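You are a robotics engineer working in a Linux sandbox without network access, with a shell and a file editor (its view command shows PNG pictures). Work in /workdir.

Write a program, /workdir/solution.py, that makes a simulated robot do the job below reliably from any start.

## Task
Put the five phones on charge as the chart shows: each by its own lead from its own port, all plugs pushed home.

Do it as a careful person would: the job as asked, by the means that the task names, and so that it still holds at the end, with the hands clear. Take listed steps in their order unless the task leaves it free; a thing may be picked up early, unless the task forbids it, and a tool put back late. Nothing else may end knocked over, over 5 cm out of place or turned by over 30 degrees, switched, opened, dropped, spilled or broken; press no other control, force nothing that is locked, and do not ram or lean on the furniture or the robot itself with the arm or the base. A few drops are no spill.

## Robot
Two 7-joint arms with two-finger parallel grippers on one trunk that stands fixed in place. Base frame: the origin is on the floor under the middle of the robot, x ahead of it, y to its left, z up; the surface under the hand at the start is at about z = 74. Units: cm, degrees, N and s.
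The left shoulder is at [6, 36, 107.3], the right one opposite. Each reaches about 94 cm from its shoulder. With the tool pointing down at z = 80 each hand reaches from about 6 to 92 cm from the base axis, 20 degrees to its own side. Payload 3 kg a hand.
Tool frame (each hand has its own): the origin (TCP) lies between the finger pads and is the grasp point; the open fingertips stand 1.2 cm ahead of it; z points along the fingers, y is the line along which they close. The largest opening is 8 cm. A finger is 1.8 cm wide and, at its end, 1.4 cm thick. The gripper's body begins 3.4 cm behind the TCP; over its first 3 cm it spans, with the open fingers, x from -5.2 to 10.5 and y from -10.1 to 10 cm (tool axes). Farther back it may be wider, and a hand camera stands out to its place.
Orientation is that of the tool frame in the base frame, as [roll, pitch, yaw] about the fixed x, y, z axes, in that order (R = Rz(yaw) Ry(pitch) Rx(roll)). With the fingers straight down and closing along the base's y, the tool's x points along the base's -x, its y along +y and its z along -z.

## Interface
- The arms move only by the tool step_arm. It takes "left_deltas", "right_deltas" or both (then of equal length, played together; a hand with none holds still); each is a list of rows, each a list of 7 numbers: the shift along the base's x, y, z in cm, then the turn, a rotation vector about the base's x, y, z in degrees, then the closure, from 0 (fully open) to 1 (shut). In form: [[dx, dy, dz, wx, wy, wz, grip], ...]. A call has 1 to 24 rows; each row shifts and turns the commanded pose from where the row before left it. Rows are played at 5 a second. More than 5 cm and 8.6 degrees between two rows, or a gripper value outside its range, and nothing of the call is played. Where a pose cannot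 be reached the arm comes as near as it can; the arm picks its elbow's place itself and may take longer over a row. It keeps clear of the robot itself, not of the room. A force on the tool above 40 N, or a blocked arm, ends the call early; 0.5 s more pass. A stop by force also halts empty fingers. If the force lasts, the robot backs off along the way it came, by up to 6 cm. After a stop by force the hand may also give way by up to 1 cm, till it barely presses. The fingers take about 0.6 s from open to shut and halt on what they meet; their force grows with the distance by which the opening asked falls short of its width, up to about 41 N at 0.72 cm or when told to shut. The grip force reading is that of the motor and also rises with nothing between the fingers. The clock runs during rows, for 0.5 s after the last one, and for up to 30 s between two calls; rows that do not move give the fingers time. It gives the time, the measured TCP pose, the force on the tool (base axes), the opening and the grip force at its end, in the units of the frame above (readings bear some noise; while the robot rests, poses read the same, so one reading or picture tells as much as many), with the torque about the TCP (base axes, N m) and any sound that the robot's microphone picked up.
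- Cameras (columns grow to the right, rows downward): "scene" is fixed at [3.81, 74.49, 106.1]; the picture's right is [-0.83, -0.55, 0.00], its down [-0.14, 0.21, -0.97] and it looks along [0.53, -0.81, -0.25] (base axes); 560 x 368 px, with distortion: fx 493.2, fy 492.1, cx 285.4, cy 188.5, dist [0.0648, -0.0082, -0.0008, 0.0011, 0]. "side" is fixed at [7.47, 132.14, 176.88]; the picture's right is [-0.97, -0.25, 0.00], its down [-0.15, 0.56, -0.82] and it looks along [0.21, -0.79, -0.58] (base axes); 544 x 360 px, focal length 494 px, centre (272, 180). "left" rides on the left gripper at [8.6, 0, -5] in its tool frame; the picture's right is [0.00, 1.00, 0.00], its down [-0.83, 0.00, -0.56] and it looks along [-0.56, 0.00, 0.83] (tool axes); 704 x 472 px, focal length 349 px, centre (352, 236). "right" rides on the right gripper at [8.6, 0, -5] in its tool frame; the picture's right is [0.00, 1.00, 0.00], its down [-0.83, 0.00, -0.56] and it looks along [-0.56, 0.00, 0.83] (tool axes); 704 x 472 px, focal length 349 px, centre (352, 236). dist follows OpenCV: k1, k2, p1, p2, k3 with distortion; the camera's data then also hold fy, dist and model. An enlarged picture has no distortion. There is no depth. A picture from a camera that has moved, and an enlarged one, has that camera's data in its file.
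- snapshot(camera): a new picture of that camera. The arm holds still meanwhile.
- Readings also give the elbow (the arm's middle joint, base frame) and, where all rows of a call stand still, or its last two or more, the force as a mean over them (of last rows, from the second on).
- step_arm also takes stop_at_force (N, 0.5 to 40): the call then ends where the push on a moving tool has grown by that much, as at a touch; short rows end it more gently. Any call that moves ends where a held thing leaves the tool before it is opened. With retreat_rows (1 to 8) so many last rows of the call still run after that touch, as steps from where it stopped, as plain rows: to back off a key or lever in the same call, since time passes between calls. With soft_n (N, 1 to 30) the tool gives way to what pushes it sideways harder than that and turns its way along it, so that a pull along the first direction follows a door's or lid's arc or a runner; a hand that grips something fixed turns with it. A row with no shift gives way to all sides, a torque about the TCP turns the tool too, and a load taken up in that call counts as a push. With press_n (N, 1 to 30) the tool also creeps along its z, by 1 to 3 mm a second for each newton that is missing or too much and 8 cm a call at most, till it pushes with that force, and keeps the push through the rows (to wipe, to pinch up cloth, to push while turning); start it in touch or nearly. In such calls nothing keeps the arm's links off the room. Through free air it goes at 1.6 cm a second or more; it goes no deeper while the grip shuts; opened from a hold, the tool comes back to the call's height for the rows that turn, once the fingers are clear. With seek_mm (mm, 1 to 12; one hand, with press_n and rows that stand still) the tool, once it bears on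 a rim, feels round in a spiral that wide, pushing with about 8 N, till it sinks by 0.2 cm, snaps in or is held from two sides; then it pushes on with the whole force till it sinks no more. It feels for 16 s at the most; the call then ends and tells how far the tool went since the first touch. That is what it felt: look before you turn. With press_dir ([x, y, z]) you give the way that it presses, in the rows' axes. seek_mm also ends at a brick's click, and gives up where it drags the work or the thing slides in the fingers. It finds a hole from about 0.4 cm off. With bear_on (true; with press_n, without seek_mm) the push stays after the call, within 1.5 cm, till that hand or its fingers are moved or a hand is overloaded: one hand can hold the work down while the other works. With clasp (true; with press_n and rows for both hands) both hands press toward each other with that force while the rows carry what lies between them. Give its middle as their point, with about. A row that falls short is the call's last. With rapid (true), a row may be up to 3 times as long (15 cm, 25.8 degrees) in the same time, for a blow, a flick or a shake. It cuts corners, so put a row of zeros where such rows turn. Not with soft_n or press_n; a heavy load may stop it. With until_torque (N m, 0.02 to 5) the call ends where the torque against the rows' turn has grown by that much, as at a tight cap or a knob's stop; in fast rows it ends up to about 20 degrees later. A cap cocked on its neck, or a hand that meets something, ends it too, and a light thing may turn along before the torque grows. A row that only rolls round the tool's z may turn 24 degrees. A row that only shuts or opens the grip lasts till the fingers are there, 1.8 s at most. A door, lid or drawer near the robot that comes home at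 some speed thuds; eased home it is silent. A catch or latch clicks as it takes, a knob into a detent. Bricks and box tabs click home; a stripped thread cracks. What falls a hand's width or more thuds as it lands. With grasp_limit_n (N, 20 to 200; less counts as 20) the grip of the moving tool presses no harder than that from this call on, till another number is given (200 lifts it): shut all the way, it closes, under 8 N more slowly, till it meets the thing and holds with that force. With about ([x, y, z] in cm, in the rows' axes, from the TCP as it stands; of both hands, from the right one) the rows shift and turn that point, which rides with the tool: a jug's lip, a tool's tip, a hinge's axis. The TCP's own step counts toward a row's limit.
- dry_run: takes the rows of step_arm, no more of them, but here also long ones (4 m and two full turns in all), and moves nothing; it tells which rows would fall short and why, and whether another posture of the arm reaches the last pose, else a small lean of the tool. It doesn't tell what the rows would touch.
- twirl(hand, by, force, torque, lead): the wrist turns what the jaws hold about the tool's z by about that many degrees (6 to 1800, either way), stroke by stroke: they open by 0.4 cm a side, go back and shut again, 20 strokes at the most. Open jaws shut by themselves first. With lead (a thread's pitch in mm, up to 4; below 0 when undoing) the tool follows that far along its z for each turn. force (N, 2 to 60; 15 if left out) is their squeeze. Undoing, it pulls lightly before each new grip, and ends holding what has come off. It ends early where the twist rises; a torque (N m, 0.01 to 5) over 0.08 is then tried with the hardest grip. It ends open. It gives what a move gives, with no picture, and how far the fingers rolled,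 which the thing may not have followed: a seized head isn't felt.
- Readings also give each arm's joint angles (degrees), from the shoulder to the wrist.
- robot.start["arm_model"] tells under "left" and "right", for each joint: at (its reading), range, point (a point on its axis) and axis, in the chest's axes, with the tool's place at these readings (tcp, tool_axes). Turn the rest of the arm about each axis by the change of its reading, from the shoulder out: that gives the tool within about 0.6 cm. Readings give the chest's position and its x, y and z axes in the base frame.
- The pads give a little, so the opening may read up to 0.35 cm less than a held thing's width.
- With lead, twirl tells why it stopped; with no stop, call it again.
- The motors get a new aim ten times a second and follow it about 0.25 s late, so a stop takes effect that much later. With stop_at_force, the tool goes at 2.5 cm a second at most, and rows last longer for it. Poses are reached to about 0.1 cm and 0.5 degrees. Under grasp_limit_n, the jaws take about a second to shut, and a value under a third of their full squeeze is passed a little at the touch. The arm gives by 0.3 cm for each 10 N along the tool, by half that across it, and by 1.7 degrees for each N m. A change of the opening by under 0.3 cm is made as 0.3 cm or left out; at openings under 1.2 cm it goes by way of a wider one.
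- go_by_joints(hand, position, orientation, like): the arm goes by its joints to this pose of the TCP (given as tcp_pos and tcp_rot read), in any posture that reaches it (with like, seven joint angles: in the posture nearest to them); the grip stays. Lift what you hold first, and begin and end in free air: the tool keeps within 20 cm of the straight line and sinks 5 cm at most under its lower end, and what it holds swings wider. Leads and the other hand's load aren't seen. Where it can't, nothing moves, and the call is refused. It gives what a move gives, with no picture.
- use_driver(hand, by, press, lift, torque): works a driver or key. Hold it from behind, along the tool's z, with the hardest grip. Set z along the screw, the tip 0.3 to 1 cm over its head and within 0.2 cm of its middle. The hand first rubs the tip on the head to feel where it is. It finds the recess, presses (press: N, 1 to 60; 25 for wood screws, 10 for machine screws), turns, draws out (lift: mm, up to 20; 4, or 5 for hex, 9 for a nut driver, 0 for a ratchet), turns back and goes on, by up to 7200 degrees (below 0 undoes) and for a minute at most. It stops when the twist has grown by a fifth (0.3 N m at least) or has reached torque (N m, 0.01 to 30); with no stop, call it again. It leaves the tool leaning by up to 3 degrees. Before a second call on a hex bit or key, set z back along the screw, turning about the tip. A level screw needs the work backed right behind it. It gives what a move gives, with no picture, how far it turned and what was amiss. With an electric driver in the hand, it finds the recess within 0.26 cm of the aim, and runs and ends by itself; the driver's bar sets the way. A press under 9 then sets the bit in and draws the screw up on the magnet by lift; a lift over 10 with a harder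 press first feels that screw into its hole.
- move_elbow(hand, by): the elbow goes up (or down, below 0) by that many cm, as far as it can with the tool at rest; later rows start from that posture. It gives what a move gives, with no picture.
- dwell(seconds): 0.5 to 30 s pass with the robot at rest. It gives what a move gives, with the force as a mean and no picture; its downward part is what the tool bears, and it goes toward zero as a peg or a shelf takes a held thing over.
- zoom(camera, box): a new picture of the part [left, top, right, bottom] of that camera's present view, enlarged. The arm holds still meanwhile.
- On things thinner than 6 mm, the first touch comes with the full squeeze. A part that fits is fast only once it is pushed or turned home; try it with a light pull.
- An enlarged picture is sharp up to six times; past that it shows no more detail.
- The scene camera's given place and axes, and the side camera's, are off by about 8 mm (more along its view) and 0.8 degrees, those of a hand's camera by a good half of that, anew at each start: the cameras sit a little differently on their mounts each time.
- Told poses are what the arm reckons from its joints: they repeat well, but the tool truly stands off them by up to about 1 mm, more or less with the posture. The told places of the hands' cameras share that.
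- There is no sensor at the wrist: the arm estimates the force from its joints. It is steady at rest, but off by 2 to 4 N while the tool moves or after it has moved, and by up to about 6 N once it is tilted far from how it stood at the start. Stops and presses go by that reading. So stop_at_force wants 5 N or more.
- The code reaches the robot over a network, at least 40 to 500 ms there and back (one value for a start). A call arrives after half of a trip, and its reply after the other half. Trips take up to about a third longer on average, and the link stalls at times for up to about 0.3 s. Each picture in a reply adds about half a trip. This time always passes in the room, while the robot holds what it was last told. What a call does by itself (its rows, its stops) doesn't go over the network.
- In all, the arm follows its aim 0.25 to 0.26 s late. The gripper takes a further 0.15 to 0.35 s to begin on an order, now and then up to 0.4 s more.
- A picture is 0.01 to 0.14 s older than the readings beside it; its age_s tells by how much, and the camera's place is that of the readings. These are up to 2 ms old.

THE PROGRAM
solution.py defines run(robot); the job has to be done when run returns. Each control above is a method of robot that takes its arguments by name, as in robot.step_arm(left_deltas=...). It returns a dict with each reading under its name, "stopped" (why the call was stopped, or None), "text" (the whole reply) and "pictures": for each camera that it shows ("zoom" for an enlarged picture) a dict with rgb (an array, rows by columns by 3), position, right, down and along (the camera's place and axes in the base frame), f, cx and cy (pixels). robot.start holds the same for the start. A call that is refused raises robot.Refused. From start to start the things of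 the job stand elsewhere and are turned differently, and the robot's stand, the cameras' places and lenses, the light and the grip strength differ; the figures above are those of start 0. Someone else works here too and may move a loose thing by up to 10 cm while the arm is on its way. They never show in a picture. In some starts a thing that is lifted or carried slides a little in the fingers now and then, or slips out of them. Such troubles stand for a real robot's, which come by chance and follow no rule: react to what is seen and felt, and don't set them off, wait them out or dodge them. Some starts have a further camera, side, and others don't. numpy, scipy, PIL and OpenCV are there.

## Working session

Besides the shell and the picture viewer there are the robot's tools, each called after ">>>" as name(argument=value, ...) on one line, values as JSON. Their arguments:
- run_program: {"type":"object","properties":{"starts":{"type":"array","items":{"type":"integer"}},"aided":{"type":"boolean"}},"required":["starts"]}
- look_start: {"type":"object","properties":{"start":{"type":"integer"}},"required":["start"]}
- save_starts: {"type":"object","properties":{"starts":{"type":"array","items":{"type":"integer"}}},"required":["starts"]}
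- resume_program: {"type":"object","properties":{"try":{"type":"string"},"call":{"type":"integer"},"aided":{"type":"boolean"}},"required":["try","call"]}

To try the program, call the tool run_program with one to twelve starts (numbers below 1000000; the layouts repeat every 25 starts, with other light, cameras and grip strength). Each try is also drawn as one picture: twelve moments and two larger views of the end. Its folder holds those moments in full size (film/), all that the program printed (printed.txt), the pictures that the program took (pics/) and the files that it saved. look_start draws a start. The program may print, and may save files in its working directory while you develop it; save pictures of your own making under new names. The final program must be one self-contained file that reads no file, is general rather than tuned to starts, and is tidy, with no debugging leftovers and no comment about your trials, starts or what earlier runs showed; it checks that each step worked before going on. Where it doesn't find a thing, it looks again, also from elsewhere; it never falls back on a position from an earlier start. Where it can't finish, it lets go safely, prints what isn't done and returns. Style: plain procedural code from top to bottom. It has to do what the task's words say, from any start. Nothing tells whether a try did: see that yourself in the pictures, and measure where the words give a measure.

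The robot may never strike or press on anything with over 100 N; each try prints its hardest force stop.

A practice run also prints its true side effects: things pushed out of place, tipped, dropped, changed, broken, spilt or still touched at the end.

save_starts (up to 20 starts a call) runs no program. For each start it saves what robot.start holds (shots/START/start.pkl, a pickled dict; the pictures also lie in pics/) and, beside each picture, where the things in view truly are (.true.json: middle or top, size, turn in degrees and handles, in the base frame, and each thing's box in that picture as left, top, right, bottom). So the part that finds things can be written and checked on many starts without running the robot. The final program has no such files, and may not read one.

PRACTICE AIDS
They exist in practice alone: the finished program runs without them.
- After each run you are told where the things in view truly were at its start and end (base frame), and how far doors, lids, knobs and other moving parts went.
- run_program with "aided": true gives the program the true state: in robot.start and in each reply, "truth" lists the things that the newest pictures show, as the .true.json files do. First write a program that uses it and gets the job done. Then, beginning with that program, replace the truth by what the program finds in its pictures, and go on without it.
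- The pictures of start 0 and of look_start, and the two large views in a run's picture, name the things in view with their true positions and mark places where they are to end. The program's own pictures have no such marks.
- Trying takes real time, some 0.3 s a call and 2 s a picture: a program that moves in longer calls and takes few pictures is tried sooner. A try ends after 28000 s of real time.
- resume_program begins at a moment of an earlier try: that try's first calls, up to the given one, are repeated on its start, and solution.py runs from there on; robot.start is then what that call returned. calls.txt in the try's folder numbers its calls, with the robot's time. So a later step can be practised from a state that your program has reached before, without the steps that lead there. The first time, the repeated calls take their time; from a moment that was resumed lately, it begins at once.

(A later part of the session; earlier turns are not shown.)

```bash
cd /workdir && cat src/a_head.py src/b_motion.py src/c_fixed.py
```

```text
"""Puts five phones on charge as the chart shows. Units: cm, degrees, N; base frame."""
from collections import Counter
from itertools import product
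from types import SimpleNamespace

import cv2
import numpy as np
from scipy.ndimage import distance_transform_edt, median_filter
from scipy.optimize import linear_sum_assignment
from scipy.spatial.transform import Rotation

HANDS = ("left", "right")
SIDE = {"left": 1, "right": -1}
UP = np.array([0.0, 0.0, 1.0])

# The robot's hand, in its tool frame.
CAMERA_AT = np.array([8.6, 0.0, -5.05])
CAMERA_AXES = np.array([[0.0, 1.0, 0.0], [-0.8276, 0.0, -0.5613], [-0.5613, 0.0, 0.8276]])
SIGHT_LINE, USUAL_DROP = np.array([-0.8, 0.0, 1.0, 0.0, 0.0, 0.0]), -0.14
AXES = ("right", "down", "along")
TIP = 1.2
FULL_OPENING = 8.0
FINGER = ((0.0, 1.43), (1.8, 1.6), (2.5, 2.1), (3.5, 2.6), (4.6, 2.6))
SHOULDER, NEAREST, FARTHEST = (6.0, 36.0), 30.0, 78.0
PAD_DEPTH, PAD_EDGE_DEPTH, PAD_EDGE_DROP = 10.12, 9.6, 3.18

# The things of the job.
TABLE = 74.0
SOCKET_Z = TABLE + 3.2
PHONE_TOP = TABLE + 3.9
CHARGER_TOP = TABLE + 5.4
PORT_PITCH = 3.6
CABLE = 0.38
BODY, BEVEL, CORNER = 2.4, 0.08, 0.26
SLEEVE, SLEEVE_RADIUS = 0.9, 0.235
PLUG_SCORE = 1.7
PLUGS = {"flat": dict(width=1.6, height=0.9, nose=0.9, held=1.485, hole=(1.34, 0.58), rim=0.06, border=0.0),
         "oval": dict(width=1.3, height=0.8, nose=0.7, held=1.19, hole=(0.98, 0.40), rim=0.06, border=0.37)}

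# The way of working.
GRIP_BACK, WEDGE = 0.2, 0.18
GRIPS = (-GRIP_BACK, 0.7, 1.5)
OVER_CABLES = TABLE + TIP + CABLE + 0.04
CARRY_Z = TABLE + 6.8
HOOK_PITCHES = (22.0, 24.0)
PINCH_OPENING, LIGHT_PINCH, HANGING = 1.4, 0.18, 9.0
TRIES, PRESSES, FAULTS = 16, 2, 5
SNUG, PROUD = 0.06, 0.14
HELD_BOX, SEAT_BOX = (-0.42, 0.11, 0.42, 0.67), (-0.25, -0.51, 0.25, -0.17)
PROBES = ((0, 0.02), (0, 0.17), (0, -0.13), (0.12, 0.02), (-0.12, 0.02), (0, 0.32), (0, -0.28))

# Colours as (lightness, red against green, blue against yellow), in log ratios to the table top.
LEAD_TONES = {"blue": (0.04, -0.26, 0.60), "pink": (0.18, 0.28, 0.11), "white": (0.38, -0.04, 0.12),
              "orange": (-0.23, 0.55, -0.95), "green": (-0.09, -0.58, 0.23)}
BURNT_OUT, BURNT_PINK = 243, (0.12, 0.09, 0.19)
PHONE_TONES = {"red": (-0.7, 0.99, -0.53), "teal": (-0.55, -0.95, 0.59), "yellow": (-0.35, 0.14, -1.31),
               "purple": (-0.55, 0.30, 0.67), "grey": (-0.13, -0.06, 0.17)}


# ---------------------------------------------------------------- geometry

def heading(yaw):
    return np.array([np.cos(np.radians(yaw)), np.sin(np.radians(yaw)), 0.0])


def bearing(vector):
    return float(np.degrees(np.arctan2(vector[1], vector[0])))


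def wrap(angle):
    return (angle + 180.0) % 360.0 - 180.0


def turned(yaw=0.0, pitch=0.0, roll=0.0):
    """Rotation of a thing whose x points along yaw and rises by pitch."""
    return Rotation.from_euler("xyz", [roll, -pitch, yaw], degrees=True)


def hand_turn(yaw=0.0, pitch=0.0, roll=0.0):
    """Tool rotation with the fingers down and the camera looking along yaw, turned as in turned()."""
    return turned(yaw, pitch, roll) * Rotation.from_euler("xyz", [180, 0, 180], degrees=True)


def pose_at(place, yaw=0.0, pitch=0.0, roll=0.0):
    """A pose, of a hand or of a plug: [x, y, z, yaw, pitch, roll]."""
    return np.array([*place, yaw, pitch, roll], float)


def raised(pose, z):
    return np.array([pose[0], pose[1], z, *pose[3:]])


def camera_over(place, pitch=-34.0):
    """Hand pose that puts its camera at place; by default the camera looks straight down."""
    return pose_at(np.asarray(place, float) - hand_turn(0.0, pitch).apply(CAMERA_AT), 0.0, pitch)


def project(pic, points):
    offset = np.asarray(points, float) - pic["position"]
    depth = np.maximum(offset @ pic["along"], 1e-3)
    return np.stack([pic["cx"] + pic["f"] * (offset @ pic["right"]) / depth,
                     pic["cy"] + pic["f"] * (offset @ pic["down"]) / depth], -1)


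def sample(image, pixels):
    """Image values at the given [column, row] places; nan outside the picture."""
    flat = np.asarray(pixels, np.float32).reshape(-1, 2)
    rows = np.zeros((-(-len(flat) // 1024) * 1024, 2), np.float32)
    rows[:len(flat)] = flat
    values = cv2.remap(image.astype(np.float32), rows.reshape(-1, 1024, 2), None, cv2.INTER_LINEAR,
                       borderMode=cv2.BORDER_CONSTANT, borderValue=(np.nan,) * 4)
    return values.reshape(len(rows), -1)[:len(flat)].reshape(np.shape(pixels)[:-1] + image.shape[2:])


def grid_points(xs, ys, z):
    x, y = np.meshgrid(xs, ys, indexing="ij")
    return np.dstack([x, y, np.full_like(x, z)])


def tones(rgb, table_rgb):
    ratio = np.log((np.asarray(rgb, np.float32) + 4) / (np.asarray(table_rgb, np.float32) + 4))
    red, green, blue = ratio[..., 0], ratio[..., 1], ratio[..., 2]
    return np.stack([(red + green + blue) / 3, red - green, blue - (red + green) / 2], -1)


def ramp(value, low, high):
    return np.clip((value - low) / (high - low), 0.0, 1.0)


def hue_share(tone, wanted, spread=22.0):
    """How much of the wanted colour a pixel holds: 0 for the table or another hue, 1 for all of it."""
    strength = np.hypot(tone[..., 1], tone[..., 2]) / np.hypot(wanted[1], wanted[2])
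    off = wrap(np.degrees(np.arctan2(tone[..., 2], tone[..., 1]) - np.arctan2(wanted[2], wanted[1])))
    return np.nan_to_num(np.minimum(strength, 1.0) * ramp(np.abs(off), spread + 6, spread - 6))


def table_colour(pic, near, far):
    """Colour of the table top between two values of x, below the camera."""
    strip = grid_points(np.linspace(near, far, 30), pic["position"][1] + np.linspace(-14, 14, 60), TABLE)
    return np.nanmedian(sample(pic["rgb"], project(pic, strip)).reshape(-1, 3), axis=0)


# ---------------------------------------------------------------- moving and looking

def tool_pose(place, turn):
    roll, drop, yaw = (turn * hand_turn().inv()).as_euler("xyz", degrees=True)
    return pose_at(place, yaw, -drop, roll)


def hand_pose(job, hand):
    return tool_pose(job.reading[hand + "_tcp_pos"],
                     Rotation.from_euler("xyz", job.reading[hand + "_tcp_rot"], degrees=True))


def from_shoulder(hand, points):
    return np.asarray(points)[..., :2] - [SHOULDER[0], SHOULDER[1] * SIDE[hand]]


def kept_in_reach(hand, poses, nearest=NEAREST, farthest=FARTHEST):
    """The poses, shifted where need be into the ring round the shoulder in which the arm works at ease."""
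    poses, offset = np.array(poses), from_shoulder(hand, poses)
    distance = np.linalg.norm(offset, axis=-1, keepdims=True)
    poses[..., :2] += offset * (np.clip(distance, nearest, farthest) / distance - 1)
    return poses


def rows_through(job, hand, goals, pace):
    """Rows that take a hand through the goal poses, at most pace cm each."""
    rows, start = [], hand_pose(job, hand)
    for goal in goals:
        ends = np.linalg.norm(from_shoulder(hand, [start, goal]), axis=1)
        for count in range(1, 1000):
            way = kept_in_reach(hand, np.linspace(start, goal, count + 1), min(*ends, NEAREST), max(*ends, FARTHEST))
            steps = np.diff(way, axis=0)
            if np.linalg.norm(steps[:, :3], axis=1).max() <= pace and np.abs(steps[0, 3:]).sum() <= 8.4:
                break
        for a, b in zip(way, way[1:]):
            turn = (hand_turn(*b[3:]) * hand_turn(*a[3:]).inv()).as_rotvec(degrees=True)
            rows.append([float(value) for value in (*(b[:3] - a[:3]), *turn, job.closure[hand])])
        start = goal
    return rows


def still_row(job, hand):
    return [0.0] * 6 + [float(job.closure[hand])]


def play(job, rows, **options):
    """Plays the hands' rows together; True unless a call was stopped."""
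    count = max(map(len, rows.values()))
    rows = {hand: own + [still_row(job, hand)] * (count - len(own)) for hand, own in rows.items()}
    for first in range(0, count, 24):
        job.reading = job.robot.step_arm(**{hand + "_deltas": own[first:first + 24] for hand, own in rows.items()},
                                         **options)
        if job.reading["stopped"]:
            return False
    return True


def stands_at(job, hand, pose):
    miss = hand_pose(job, hand) - pose
    return np.linalg.norm(miss[:3]) < 0.5 and np.abs(miss[3:]).max() < 3.0


def move(job, hand, *goals, pace=4.5, **options):
    """Moves a hand through the goal poses; True if it stands at the last one."""
    return play(job, {hand: rows_through(job, hand, goals, pace)}, **options) and stands_at(job, hand, goals[-1])


def swing(job, hand, pose):
    """Takes a hand through free air to pose, with its elbow upright and so off the walls; True if it got there."""
    toward = bearing(from_shoulder(hand, pose))
    upright = [-SIDE[hand] * toward, 0.0, 0.0, 130.0, 0.0, 50.0, SIDE[hand] * float(pose[3] - toward)]
    try:
        job.reading = job.robot.go_by_joints(hand=hand, position=pose[:3].tolist(), like=upright,
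                                             orientation=hand_turn(*pose[3:]).as_euler("xyz", degrees=True).tolist())
    except job.robot.Refused:
        return move(job, hand, pose)
    return stands_at(job, hand, pose)


def shift(job, hand, way, pace, **options):
    """Shifts a hand in a straight line from where it stands; True unless the call was stopped."""
    return move(job, hand, hand_pose(job, hand) + np.r_[way, 0, 0, 0], pace=pace, **options)


def set_opening(job, hand, opening):
    """Opens or shuts the fingers where they are; gives the opening that they come to."""
    job.closure[hand] = 1.0 - opening / FULL_OPENING
    play(job, {hand: [still_row(job, hand)]})
    return job.reading[hand + "_gripper_width"]


def enlarged(job, hand, box):
    """A part of a hand camera's view, given in focal lengths from its centre."""
    f, cx, cy = (job.lens[hand][key] for key in ("f", "cx", "cy"))
    pixels = [int(centre + f * side) for centre, side in zip((cx, cy, cx, cy), box)]
    return job.robot.zoom(camera=hand, box=pixels)["pictures"]["zoom"]


def picture(job, hand, box=None):
    """A picture of a hand's camera, whole or enlarged, with its mount error taken out."""
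    pic = enlarged(job, hand, box) if box else job.robot.snapshot(camera=hand)["pictures"][hand]
    turn = Rotation.from_matrix(np.array([pic[axis] for axis in AXES]).T @ CAMERA_AXES)
    pose = tool_pose(pic["position"] - turn.apply(CAMERA_AT), turn)
    return corrected(dict(pic, table=job.table[hand], pose=pose), job.mount[hand])


def corrected(pic, error):
    right, down, along = (np.asarray(pic[axis], float) for axis in AXES)
    return dict(pic, position=pic["position"] + error[0] * right + error[1] * down + error[2] * along,
                right=right + error[3] * down, down=down - error[3] * right, along=along)


def pad_pictures(job, hand):
    """Enlarged pictures of a hand's two open pads."""
    return [enlarged(job, hand, (middle - 0.31, 0.18, middle + 0.31, 0.6)) for middle in (-0.42, 0.42)]


# ---------------------------------------------------------------- cameras, phones, charger and chart

def pad_corner(pic, inward):
    """Slopes of the rays to a finger pad's innermost point and to the edge at its tip, or None."""
    light = cv2.GaussianBlur(pic["rgb"].astype(np.float32).max(2), (0, 0), 1.5)
    dark, bright = np.percentile(light, [8, 70])
    pad = cv2.morphologyEx((light < dark + 0.4 * (bright - dark)).astype(np.uint8), cv2.MORPH_OPEN,
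                           np.ones((15, 15), np.uint8))
    count, labels, stats, _ = cv2.connectedComponentsWithStats(pad)
    if count < 2:
        return None
    pad = labels == 1 + np.argmax(stats[1:, cv2.CC_STAT_AREA])
    top = np.argmax(pad.any(1))
    columns = np.nonzero(pad[top:top + int(0.13 * pic["f"])].any(0))[0]
    inner = columns.max() if inward > 0 else columns.min()
    span = (inner - inward * np.linspace(0.05, 0.09, 20) * pic["f"]).astype(int)
    if top < 3 or not 3 < inner < pad.shape[1] - 4 or span.min() < 0 or span.max() >= pad.shape[1]:
        return None
    edge = np.median(np.argmax(pad[:, span], axis=0))
    return (inner - pic["cx"]) / pic["f"], (edge - pic["cy"]) / pic["f"]


def mount_error(first, second):
    """Where a hand camera truly sits (right, down, along, roll), from pictures of its two open pads."""
    a, b = pad_corner(first, 1), pad_corner(second, -1)
    if a is None or b is None:
        return None
    depth = FULL_OPENING / (b[0] - a[0])
    along = PAD_DEPTH - depth
    error = np.array([-depth * (a[0] + b[0]) / 2, PAD_EDGE_DROP - (PAD_EDGE_DEPTH - along) * (a[1] + b[1]) / 2,
                      along, (a[1] - b[1]) / (b[0] - a[0] + 0.14)])
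    error[0] += error[3] * 3.9
    return error if (np.abs(error) < [1.4, 1.4, 2.6, 0.035]).all() else None


def case_template(step):
    """Weights that answer to the near end of a phone's case seen from above; anchored at its socket."""
    x, y = np.meshgrid(np.arange(-1.0, 6.0, step), np.arange(-4.4, 4.41, step), indexing="ij")
    ahead, aside = 1.0 - x, np.abs(y) - 2.5
    outside = np.hypot(np.maximum(ahead, 0), np.maximum(aside, 0)) + np.minimum(np.maximum(ahead, aside), 0) - 1.0
    parts = []
    for part in (x < 0.9, (x > 1.5) & (y > 0), (x > 1.5) & (y < 0)):
        ring = part & (outside < 0.0) & (outside > -0.4)
        flank = part & (((outside > 0.25) & (outside < 0.7)) | ((outside < -0.65) & (outside > -1.1)))
        parts.append((ring / ring.sum() - flank / flank.sum()).astype(np.float32))
    return parts, (int(round(4.4 / step)), int(round(1.0 / step)))


def find_phones(pics, nearest=35.0, farthest=92.0):
    """Rough socket place of each phone that the pictures from above show between two values of x, by its colour."""
    step = 0.1
    xs, ys = np.arange(nearest - 2, farthest + 7, step), np.arange(-70.0, 70.0, step)
    parts, anchor = case_template(step)
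    found = {}
    for pic in pics:
        tone = tones(sample(pic["rgb"], project(pic, grid_points(xs, ys, PHONE_TOP - 0.1))), pic["table"])
        for name, wanted in PHONE_TONES.items():
            if name == "grey":
                neutral = ramp(np.hypot(tone[..., 1] - wanted[1], tone[..., 2] - wanted[2]), 0.2, 0.08)
                share = np.nan_to_num(neutral * ramp(tone[..., 0], -0.8, -0.25))
            else:
                share = ramp(hue_share(tone, wanted, 16.0), 0.35, 0.8)
            answers = np.array([cv2.filter2D(share.astype(np.float32), -1, part, anchor=anchor) for part in parts])
            score = (answers.min(0) + answers.mean(0)) / 2 * ((xs >= nearest) & (xs <= farthest))[:, None]
            i, j = np.unravel_index(score.argmax(), score.shape)
            if score[i, j] > max(0.25, found.get(name, (0.0,))[0]):
                found[name] = (float(score[i, j]), np.array([xs[i], ys[j], SOCKET_Z]))
    return {name: place for name, (_, place) in found.items()}


def find_ports(pic, front, middle):
    """Rough places of the charger's five ports, from left to right, in a picture of its face; or None."""
    step = 0.05
    xs, ys = front + np.arange(-5.0, 5.0, step), middle + np.arange(-14.0, 14.0, step)
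    light = np.log(pic["rgb"].astype(np.float32).mean(2) + 4)
    level = {rise: np.nan_to_num(sample(light, project(pic, grid_points(xs, ys, SOCKET_Z + rise))))
             for rise in (-0.9, -0.5, -0.15, 0.15, 0.5)}
    inside = cv2.dilate(cv2.blur(np.maximum(level[-0.15], level[0.15]), (5, 1)), np.ones((1, 15), np.uint8))
    beside = cv2.blur((level[-0.15] + level[0.15]) / 2, (5, 1))
    around = [cv2.blur(level[rise], (21, 1)) for rise in (-0.9, -0.5, 0.5)]
    darker = np.min(around + [np.roll(beside, 19, 1), np.roll(beside, -19, 1)], axis=0) - inside
    darker = np.clip(darker, -0.1, 0.3)
    best = (0.05, None)
    for yaw in np.arange(-12.0, 12.1, 1.0):
        offsets = np.outer(PORT_PITCH * np.arange(2, -3, -1), heading(yaw + 90))
        score = np.mean([np.roll(darker, -np.round(o[:2] / step).astype(int), (0, 1)) for o in offsets], axis=0)
        score = cv2.GaussianBlur(score, (0, 0), 1.5)
        i, j = np.unravel_index(score.argmax(), score.shape)
        if score[i, j] > best[0]:
            best = (score[i, j], np.array([xs[i], ys[j], SOCKET_Z]) + offsets)
    return best[1]


def sight_socket(pic, place, kind, search):
    """Point of a socket's face, close to place, at which the picture shows its hole, and how clear that is."""
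    step = 0.01
    size = PLUGS[kind]
    half = np.array(size["hole"]) / 2
    across, upward = (np.arange(-reach, reach, step) for reach in half + size["rim"] + search + 0.05)
    points = place + across[:, None] * heading(90) + upward[:, None, None] * UP
    face = cv2.GaussianBlur(np.log(sample(pic["rgb"], project(pic, points)) + 12), (0, 0), 1.2)
    edges = []
    for axis, window in ((1, (1, int(1.5 * half[1] / step))), (0, (int(1.5 * half[0] / step), 1))):
        slope = cv2.blur(np.nan_to_num(np.gradient(face, axis=axis)), window)
        edges.append(np.sqrt(np.linalg.norm(slope, axis=2) + 1e-4))
    sides = []
    for axis, edge, reach in ((1, edges[0], half[0]), (0, edges[1], half[1])):
        for sign in (-1, 1):
            sides.append(sum(np.roll(edge, sign * int(round(r / step)), axis) for r in (reach, reach + size["rim"])))
    score = np.mean(sides, axis=0) + 0.5 * np.min(sides, axis=0)
    inner = np.ix_(np.abs(upward) <= search, np.abs(across) <= search)
    score = cv2.GaussianBlur(score, (0, 0), 1.0)[inner]
    i, j = np.unravel_index(score.argmax(), score.shape)
    return points[inner][i, j], float(score[i, j] / np.median(score))


def at_height(pic, point, z):
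    """The point of the camera's ray through point that lies at height z."""
    ray = point - pic["position"]
    return pic["position"] + ray * (z - pic["position"][2]) / ray[2]


def port_boxes(tone):
    """The chart's five dark port labels, top row first, as (middle, half of the long side) in pixels."""
    light = cv2.GaussianBlur(tone[..., 0], (0, 0), 0.8)
    paper = cv2.morphologyEx(light, cv2.MORPH_CLOSE, np.ones((45, 45), np.uint8))
    dark = (light < paper - 0.6) & (np.hypot(tone[..., 1], tone[..., 2]) < 0.45)
    boxes = []
    for outline in cv2.findContours(dark.astype(np.uint8), cv2.RETR_LIST, cv2.CHAIN_APPROX_SIMPLE)[0]:
        middle, (a, b), angle = cv2.minAreaRect(outline)
        if a < b:
            a, b, angle = b, a, angle + 90
        axis = heading(angle)[:2] * np.sign(heading(angle)[0])
        if 40 < a < 160 and 1.8 < a / max(b, 1) < 3.6 and axis[0] > 0.9 and cv2.contourArea(outline) > 0.8 * a * b:
            boxes.append((np.array(middle), axis * a / 2))
    for middle, half in boxes:
        column = [box for box in boxes if abs(box[0][0] - middle[0]) < 1.2 * half[0]
                  and abs(box[0][1] - middle[1]) < 3.2 * half[0]]
        column.sort(key=lambda box: -box[0][1])
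        if len(column) == 4:
            last, half = 2 * column[3][0] - column[2][0], column[3][1]
            even = np.ptp(np.diff([box[0][1] for box in column])) < 0.3 * half[0]
            if even and np.mean(sample(dark, last + np.outer(np.linspace(-0.9, 0.9, 40), half)) > 0.5) > 0.4:
                column.append((last, half))
        if len(column) == 5:
            return column
    return None


def read_chart(pic):
    """(lead, phone) for ports 1 to 5, from the colours drawn in each row of the chart; or None."""
    tone = tones(pic["rgb"], pic["table"])
    boxes = port_boxes(tone)
    if boxes is None:
        return None
    columns = []
    for palette, plain, start, end in ((LEAD_TONES, "white", 1.1, 4.0), (PHONE_TONES, "grey", 4.5, 6.5)):
        names = list(palette)
        shares = np.zeros((5, 5))
        for row, (middle, half) in enumerate(boxes):
            along, across = np.meshgrid(np.linspace(start, end, 90), np.linspace(-0.4, 0.4, 25))
            band = sample(tone, middle - along[..., None] * half + across[..., None] * [-half[1], half[0]])
            shares[row] = [0.0 if name == plain else np.mean(hue_share(band, palette[name]) > 0.55) for name in names]
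        rows, chosen = linear_sum_assignment(-shares)
        if np.sort(shares[rows, chosen])[1] < 0.04:
            return None
        columns.append([names[k] for k in chosen])
    return list(zip(*columns))
```

```bash
cd /workdir && cat src/d_leads.py src/d_plug_in_hand.py src/e_survey.py
```

```text
# ---------------------------------------------------------------- leads on the table

def fixture_boxes(job):
    """The phones, their racks and the charger, as (lowest corner, highest corner)."""
    boxes = []
    for x, y, _ in job.phones.values():
        boxes.append(([x, y - 3.5, SOCKET_Z - 0.7], [x + 15, y + 3.5, PHONE_TOP]))
        boxes.append(([x + 1.4, y - 4.6, TABLE], [x + 15, y + 4.6, PHONE_TOP]))
    low, high = job.ports.min(0), job.ports.max(0)
    boxes.append(([low[0], low[1] - 2.6, TABLE], [high[0] + 12, high[1] + 2.6, CHARGER_TOP]))
    boxes.append(([low[0] + 1, low[1] - 6, TABLE], [high[0] + 12, high[1] + 6, TABLE + 0.6]))
    return np.array(boxes)


def seated_box(job, end, tail):
    """The room that a plug takes up in its socket, with so many cm behind its body."""
    size = PLUGS[end[1]]
    half = np.array([0.0, size["width"], size["height"]]) / 2
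    return np.array([job.sockets[end] - half - [BODY + tail, 0, 0], job.sockets[end] + half])


def hidden_by(pic, boxes):
    """Mask of the pixels that show the hand's own fingers or one of the boxes."""
    hidden = np.zeros(pic["rgb"].shape[:2], np.uint8)
    fingertip = project(pic, pic["pose"][:3] + hand_turn(*pic["pose"][3:]).apply([0.95, 0, TIP]))
    hidden[max(int(fingertip[1] - 0.05 * pic["f"]), 0):] = 1
    for low, high in boxes:
        corners = np.array(np.meshgrid(*zip(low - 0.25, high + 0.25))).reshape(3, -1).T
        corners = np.clip(project(pic, corners), -1e4, 1e4).astype(np.int32)
        cv2.fillConvexPoly(hidden, cv2.convexHull(corners), 1)
    return hidden


def lead_shares(rgb, table_rgb):
    """How much of each lead's colour pixels hold. In strong light the pale leads burn out, pink first in its red."""
    tone, burnt = tones(rgb, table_rgb), np.nan_to_num(rgb) > BURNT_OUT
    red_burnt, all_burnt = burnt[..., 0] & ~burnt[..., 1], burnt[..., 0] & burnt[..., 1]
    shares = {lead: hue_share(tone, wanted) for lead, wanted in LEAD_TONES.items() if lead != "white"}
    shares["pink"] = np.maximum(shares["pink"], hue_share(tone, BURNT_PINK, 28.0) * red_burnt)
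    tint = np.hypot(tone[..., 1] - LEAD_TONES["white"][1], tone[..., 2] - LEAD_TONES["white"][2])
    shares["white"] = np.maximum(np.nan_to_num(ramp(tone[..., 0], 0.04, 0.24) * ramp(tint, 0.24, 0.16)), all_burnt)
    return shares


def table_edge(pic, front):
    """x of the table's near edge, from a picture taken above it."""
    xs = front + np.arange(-36.0, -15.0, 0.1)
    strip = sample(pic["rgb"], project(pic, grid_points(xs, pic["position"][1] + np.arange(-16.0, 16.0, 0.2), TABLE)))
    tone = median_filter(np.median(np.nan_to_num(tones(strip, pic["table"])), axis=1), (31, 1)) * [0.4, 1, 1]
    jump = np.linalg.norm(tone[6:] - tone[:-6], axis=1)
    steps = np.nonzero(jump > max(0.1, 0.4 * jump.max()))[0]
    return float(xs[steps.max()] + 0.1 if len(steps) else xs[0])


def top_view(job, pics, low, high, step, height=0.6):
    """Map of a part of the table: for each lead, how much of its colour each cell shows."""
    xs, ys = np.arange(low[0], high[0], step), np.arange(low[1], high[1], step)
    points = grid_points(xs, ys, TABLE + height)
    boxes = list(fixture_boxes(job)) + [seated_box(job, end, 0.3) for end in job.seated]
    colour, ground = np.full((2, *points.shape), np.nan, np.float32)
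    nearest = np.full(points.shape[:2], np.inf)
    for pic in pics:
        pixels = project(pic, points)
        seen = (sample(hidden_by(pic, boxes), pixels) < 0.01) & (points[..., 0] > job.edge + 0.3)
        if seen.sum() < 100:
            continue
        rgb = sample(cv2.GaussianBlur(pic["rgb"].astype(np.float32), (0, 0), pic["f"] / 700), pixels)
        closest = distance_transform_edt(~seen, return_distances=False, return_indices=True)
        coarse = cv2.resize(rgb[tuple(closest)], None, fx=step / 0.3, fy=step / 0.3, interpolation=cv2.INTER_AREA)
        table = cv2.medianBlur(np.pad(coarse, ((11, 11), (11, 11), (0, 0)), "reflect").astype(np.uint8), 23)
        table = cv2.resize(cv2.blur(table.astype(np.float32), (3, 3))[11:-11, 11:-11], seen.shape[::-1])
        aside = np.where(seen, np.abs(points[..., 1] - pic["position"][1]), np.inf)
        better, nearest = aside < nearest, np.minimum(nearest, aside)
        colour[better], ground[better] = rgb[better], table[better] + 0.5
    return SimpleNamespace(points=points, step=step, shares=lead_shares(colour, ground), seen=np.isfinite(nearest))


def read_map(view, layer, points):
    cells = (np.asarray(points)[..., :2] - view.points[0, 0, :2]) / view.step
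    return np.nan_to_num(sample(layer, cells[..., ::-1]))


def laid_out(place, yaw, along, across):
    """Grid of points about place, with rows along the heading yaw and columns across it."""
    return place + np.asarray(along)[:, None, None] * heading(yaw) + np.asarray(across)[:, None] * heading(yaw + 90)


def plug_template(width, step):
    """Weights for a plug seen from above: its body and tail count for it, a cable past its nose against."""
    fine = step / 4
    along, across = np.meshgrid(np.arange(-3.2, 3.2, fine) + fine / 2, np.arange(-1.0, 1.0, fine) + fine / 2,
                                indexing="ij")
    half = np.select([along > 2.2, along > BODY / 2, along > -BODY / 2, along > -2.1], [0.22, 0, width / 2, 0.28], 0.15)
    weights = ((np.abs(across) < half) * np.where(along > 2.2, -1, 1)).astype(np.float32)
    return cv2.resize(weights, None, fx=0.25, fy=0.25, interpolation=cv2.INTER_AREA) * step ** 2


def fit_plug(view, lead, near):
    """The plug outline that best matches the lead's colour about a point."""
    own = view.shares[lead]
    covered = np.max([share for name, share in view.shares.items() if name != lead], axis=0)
    value = np.where(view.seen, 2 * own - 1 + 0.8 * (1 - own) * ramp(covered, 0.4, 0.8), 0.0)
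    along, across = np.arange(-4.4, 4.4, view.step), np.arange(-1.8, 1.8, view.step)
    best = SimpleNamespace(score=-np.inf, yaw=0.0)
    for turns, widths in ((np.arange(0, 360, 10), (0.85, 1.3, 1.6)), (np.arange(-8, 9), np.arange(0.8, 1.81, 0.1))):
        templates = [plug_template(width, view.step) for width in widths]
        for yaw in best.yaw + turns:
            points = laid_out(near, yaw, along, across)
            patch = read_map(view, value, points)
            for width, template in zip(widths, templates):
                _, score, _, (j, i) = cv2.minMaxLoc(cv2.matchTemplate(patch, template, cv2.TM_CCORR))
                if score > best.score:
                    place = (points[i, j] + points[i + template.shape[0] - 1, j + template.shape[1] - 1]) / 2
                    best = SimpleNamespace(lead=lead, score=score, place=place, yaw=wrap(yaw), width=width)
    return best


def find_plugs(view):
    """The loose plugs in a map, the clearest first."""
    plugs = []
    for lead, share in view.shares.items():
        thick = cv2.GaussianBlur(share.astype(np.float32), (0, 0), 0.45 / view.step)
        own = []
        for _ in range(5):
            peak = view.points[np.unravel_index(thick.argmax(), thick.shape)]
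            if thick.max() < 0.48:
                break
            plug = fit_plug(view, lead, peak)
            thick[np.linalg.norm(view.points - peak, axis=2) < 2.0] = 0
            if plug.score > PLUG_SCORE and all(np.linalg.norm(plug.place - other.place) > 2.0 for other in own):
                own.append(plug)
        plugs += own
    return sorted(plugs, key=lambda plug: -plug.score)


# ---------------------------------------------------------------- a plug in the fingers

def ring(x, width, height, corner, count):
    """Points evenly round a rounded rectangle across a plug's axis, and the outline's direction at each."""
    angle = np.radians(np.arange(0.5, 361.0))
    outline = np.stack([np.sign(wave) * (side / 2 - corner) + corner * wave
                        for wave, side in ((np.cos(angle), width), (np.sin(angle), height))])
    length = np.r_[0, np.cumsum(np.linalg.norm(np.diff(outline), axis=0))]
    marks = np.linspace(0, length[-1], count, endpoint=False)
    points, further = (np.stack([np.full(count, x)] + [np.interp(marks + on, length, part) for part in outline], 1)
                       for on in (0, 0.01))
    return points, (further - points) / 0.01


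def plug_edges(kind, roll):
    """The edges of a plug that show from behind and above, as (weight, points, directions) about its middle."""
    width, height, rear = PLUGS[kind]["width"], PLUGS[kind]["height"], -BODY / 2
    parts = ((1.5, ring(rear + BEVEL, width, height, CORNER, 48), (-0.3, 2)),
             (1.0, ring(rear + BEVEL, width, height, CORNER, 48), (-2, -0.3)),
             (1.0, ring(rear, width - 2 * BEVEL, height - 2 * BEVEL, CORNER - BEVEL, 48), (-2, 0.1)),
             (1.5, ring(-rear - BEVEL, width, height, CORNER, 48), (-2, -0.5)),
             (0.7, ring(rear - SLEEVE, 2 * SLEEVE_RADIUS, 2 * SLEEVE_RADIUS, SLEEVE_RADIUS, 20), (-2, 0.1)))
    edges = []
    for weight, outline, (least, most) in parts:
        points, directions = (turned(roll=roll).apply(part) for part in outline)
        shown = (least < directions[:, 1]) & (directions[:, 1] < most)
        shown &= (directions[:, 1] < 0.1) | (np.abs(points[:, 1]) > 0.4)
        edges.append((weight, points[shown], directions[shown]))
    return edges


def edge_strength(pic, tensor, points, directions, middles):
    """How strong the picture's edges are along the given ones, for each of the plug's supposed middles."""
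    along = project(pic, middles.mean(0) + points + 0.01 * directions) - project(pic, middles.mean(0) + points)
    u, v = (along / np.linalg.norm(along, axis=1)[:, None]).T
    seen = np.nan_to_num(sample(tensor, project(pic, middles[:, None] + points)))
    return np.maximum(seen[..., 0] * v * v - 2 * seen[..., 1] * u * v + seen[..., 2] * u * u, 0) ** 0.25


def fit_held_plug(first, pic, kind, guess=(GRIP_BACK, 0, -0.75), rolls=range(-45, 46, 15)):
    """Pose of a held plug relative to the hand, from the edges that two of its pictures have in common. Its distance
    from the camera shows only weakly, so places as far off as guess are preferred."""
    back, place = turned(*pic["pose"][3:]).inv(), pic["pose"][:3]
    pic = dict(pic, position=back.apply(pic["position"] - place), **{axis: back.apply(pic[axis]) for axis in AXES})
    (down, right), (down_too, right_too) = (
        np.gradient(cv2.GaussianBlur(np.log(one["rgb"] + np.float32(12)), (0, 0), 1.0), axis=(0, 1))
        for one in (first, pic))
    sharp = np.stack([right * right_too, (right * down_too + down * right_too) / 2, down * down_too], -1).sum(2)
    across = np.maximum((cv2.blur(down, (41, 1)) * cv2.blur(down_too, (41, 1))).sum(2), 0) ** 0.25
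    best = pose_at(guess)
    ray = (best[:3] - pic["position"]) / np.linalg.norm(best[:3] - pic["position"])
    axes = np.array([ray, np.cross(ray, heading(90)), heading(90)])
    stages = ((2.0, (0.3, 0.04, 0.07), (4, 22, 1), np.arange(-22, 23, 2), rolls),
              (0.8, (0.1, 0.02, 0.03), (4, 5, 3), np.arange(-3, 4), (-5, 0, 5)),
              (0.3, (0.04, 0.01, 0.01), (4, 3, 3), np.arange(-1, 1.1, 0.5), (0,)))
    for blur, steps, counts, pitches, turns in stages:
        tensor, most = cv2.GaussianBlur(sharp, (0, 0), blur), -np.inf
        shifts = np.meshgrid(*(step * np.arange(-count, count + 1) for step, count in zip(steps, counts)))
        middles, pitches = best[:3] + np.reshape(shifts, (3, -1)).T @ axes, best[4] + pitches
        for roll in best[5] + np.array(turns):
            edges = plug_edges(kind, roll)
            back_line = np.outer(np.arange(-0.8, 0.95, 0.05), heading(0)) + UP * PLUGS[kind]["height"] / 2
            for pitch in pitches:
                turn = turned(0, pitch)
                score = sum(weight * edge_strength(pic, tensor, turn.apply(points), turn.apply(ways), middles).mean(1)
                            for weight, points, ways in edges)
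                score -= np.nan_to_num(sample(across, project(pic, middles[:, None] + turn.apply(back_line)))).max(1)
                score *= 1 - 0.4 * ((middles - guess) @ ray) ** 2
                if score.max() > most:
                    most, best = score.max(), pose_at(middles[score.argmax()], 0, pitch, roll)
    return best


# ---------------------------------------------------------------- getting to know the bench

def overview_poses(job):
    """Poses from which the two hand cameras see the table in front of the phones between them."""
    return {hand: camera_over([job.front - 15, job.middle + 22 * SIDE[hand], TABLE + 36], -25.0) for hand in HANDS}


def park(job, hand):
    """Takes a hand up and aside, so that the other one has the whole table."""
    swing(job, hand, pose_at([50.0, SIDE[hand] * max(32.0, SIDE[hand] * job.middle + 30), TABLE + 52]))


def look_from(job, poses):
    """Takes the hands to their poses, the lower one first; gives their pictures from there."""
    for hand in sorted(poses, key=lambda hand: hand_pose(job, hand)[2]):
        swing(job, hand, poses[hand])
    return [picture(job, hand) for hand in poses]


def note_phones(job, found):
    job.phones.update(found)
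    places = np.array(list(job.phones.values()))
    job.front = float(np.median(places[:, 0]))
    job.middle = float(places[:, 1].min() + places[:, 1].max()) / 2


def first_look(job):
    """Finds the row of phones roughly, from wherever the bench stands; True if all were seen."""
    for x, y, pitch in ((50, 0, 0), (50, 0, -14), (54, 8, 0), (54, -8, 0), (50, 8, -14), (50, -8, -14)):
        poses = {hand: pose_at([x, y + 21 * SIDE[hand] - 2, TABLE + 31], 0, pitch) for hand in HANDS}
        pics = look_from(job, poses)
        for hand, pic in zip(HANDS, pics):
            job.table[hand] = pic["table"] = table_colour(pic, 44, 50)
        row = sorted(place[0] for name, place in find_phones(pics).items() if name != "grey")
        if len(row) > 2:
            note_phones(job, find_phones(pics, row[1] - 2.5, row[1] + 2.5))
        if len(job.phones) == len(PHONE_TONES):
            return True
    return False


def calibrate_cameras(job):
    for shift in (0, -3, 2):
        for hand in [hand for hand in HANDS if not job.mount[hand].any()]:
            swing(job, hand, camera_over([job.front - 20 + shift, job.middle + (22 + shift) * SIDE[hand], TABLE + 28]))
            error = mount_error(*pad_pictures(job, hand))
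            if error is not None:
                job.mount[hand] = error


def sight(pic, place, kind, search):
    """A socket's place made exact from a picture of its face; None if its hole isn't clear."""
    for _ in range(2):
        point, clarity = sight_socket(pic, place, kind, search)
        place = at_height(pic, point, SOCKET_Z)
    return place if clarity > 1.4 else None


def survey_phones(job):
    """Finds the phones' sockets from above and then from the front; True if all were seen."""
    pics = look_from(job, overview_poses(job))
    for hand, pic in zip(HANDS, pics):
        job.table[hand] = pic["table"] = table_colour(pic, job.front - 24, job.front - 6)
    job.edge = max(table_edge(pic, job.front) for pic in pics)
    job.resting = find_phones(pics, job.front - 2.5, job.front + 2.5)
    note_phones(job, job.resting)
    wanted = set(job.phones)
    for back, aside in ((5, 0), (7, 3), (7, -3)):
        groups = {hand: [name for name in wanted if (job.phones[name][1] - job.middle) * SIDE[hand] > 0]
                  for hand in HANDS}
        poses = {hand: pose_at([job.front - back, np.mean([job.phones[name][1] for name in names]) + aside,
                                TABLE + 11], 0, 20) for hand, names in groups.items() if names}
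        for hand, pic in zip(poses, look_from(job, poses)):
            for name in groups[hand]:
                place = sight(pic, job.phones[name], "oval", 0.7)
                if place is not None:
                    note_phones(job, {name: place})
                    wanted.remove(name)
        if not wanted:
            break
    return not wanted


def survey_charger(job):
    """Finds the ports in the widest gap between the phones, and reads the chart behind them."""
    ys = np.sort([place[1] for place in job.phones.values()])
    gap = np.argmax(np.diff(ys))
    middle = (ys[gap] + ys[gap + 1]) / 2
    hand, other = HANDS if middle > 0 else HANDS[::-1]
    move(job, other, raised(hand_pose(job, other), TABLE + 20))
    park(job, other)
    for back, aside in ((5, 0), (7, 2), (4, -2)):
        pic, = look_from(job, {hand: pose_at([job.front - back, middle + aside, TABLE + 12], 0, 20)})
        rough = find_ports(pic, job.front, middle)
        if rough is not None:
            exact = [sight(pic, place, "flat", 0.4) for place in rough]
            misses = [place - guess for place, guess in zip(exact, rough) if place is not None]
            job.ports = rough + (np.median(misses, axis=0) if len(misses) > 2 else 0)
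            break
    for back, z, pitch in ((10, 32, 33), (0, 36, 18), (6, 34, 30), (14, 33, 36), (8, 29, 38)):
        pic, = look_from(job, {hand: camera_over([job.front - back, middle, TABLE + z], pitch)})
        job.chart = read_chart(pic)
        if job.chart:
            break
    return job.ports is not None and job.chart is not None


def survey(job):
    """Finds every socket, and which end of which lead belongs in it; gives what wasn't found, if anything."""
    if not first_look(job):
        return "the five phones"
    calibrate_cameras(job)
    survey_phones(job)
    if not survey_charger(job):
        return "the charger's ports or the chart"
    for port, (lead, phone) in zip(job.ports, job.chart):
        job.sockets[lead, "flat"], job.sockets[lead, "oval"] = port, job.phones[phone]
    return None


def overview(job):
    """Checks the phones and the seated plugs; gives a map of the table before them, with the loose plugs on it."""
    pics = look_from(job, overview_poses(job))
    found = find_phones(pics, job.front - 13, job.front + 2.5)
    shifts = {name: found[name] - place for name, place in job.resting.items() if name in found}
    drawn_out = {name: -x for name, (x, y, _) in shifts.items() if x < -0.55 and abs(y) < 1.0}
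    for end in job.snapped:
        shares = [share for share in (seated_share(job, pic, end) for pic in pics) if share is not None]
        if shares and max(shares) < 0.3:
            job.seated.discard(end)
        elif shares and max(shares) > 0.6:
            job.seated.add(end)
    view = top_view(job, pics, [job.edge, job.middle - 54], [job.front + 3, job.middle + 54], 0.1)
    view.plugs, view.drawn_out = find_plugs(view), drawn_out
    return view


def seated_share(job, pic, end):
    """How much of the lead's colour a picture shows where its plug's body belongs; None if that is out of view."""
    body = laid_out(job.sockets[end] + [-1.4, 0, 0.3], 0, np.linspace(-0.6, 0.6, 7), np.linspace(-0.3, 0.3, 5))
    table = laid_out(job.sockets[end] * [1, 1, 0] + [-3, 0, TABLE], 0, np.linspace(-3, 0, 15), np.linspace(-5, 5, 40))
    body, table = (sample(pic["rgb"], project(pic, points)).reshape(-1, 3) for points in (body, table))
    if np.isnan(table).any() or np.isnan(body).any():
        return None
    return np.mean(lead_shares(body, np.median(table, axis=0))[end[0]] > 0.4)
```

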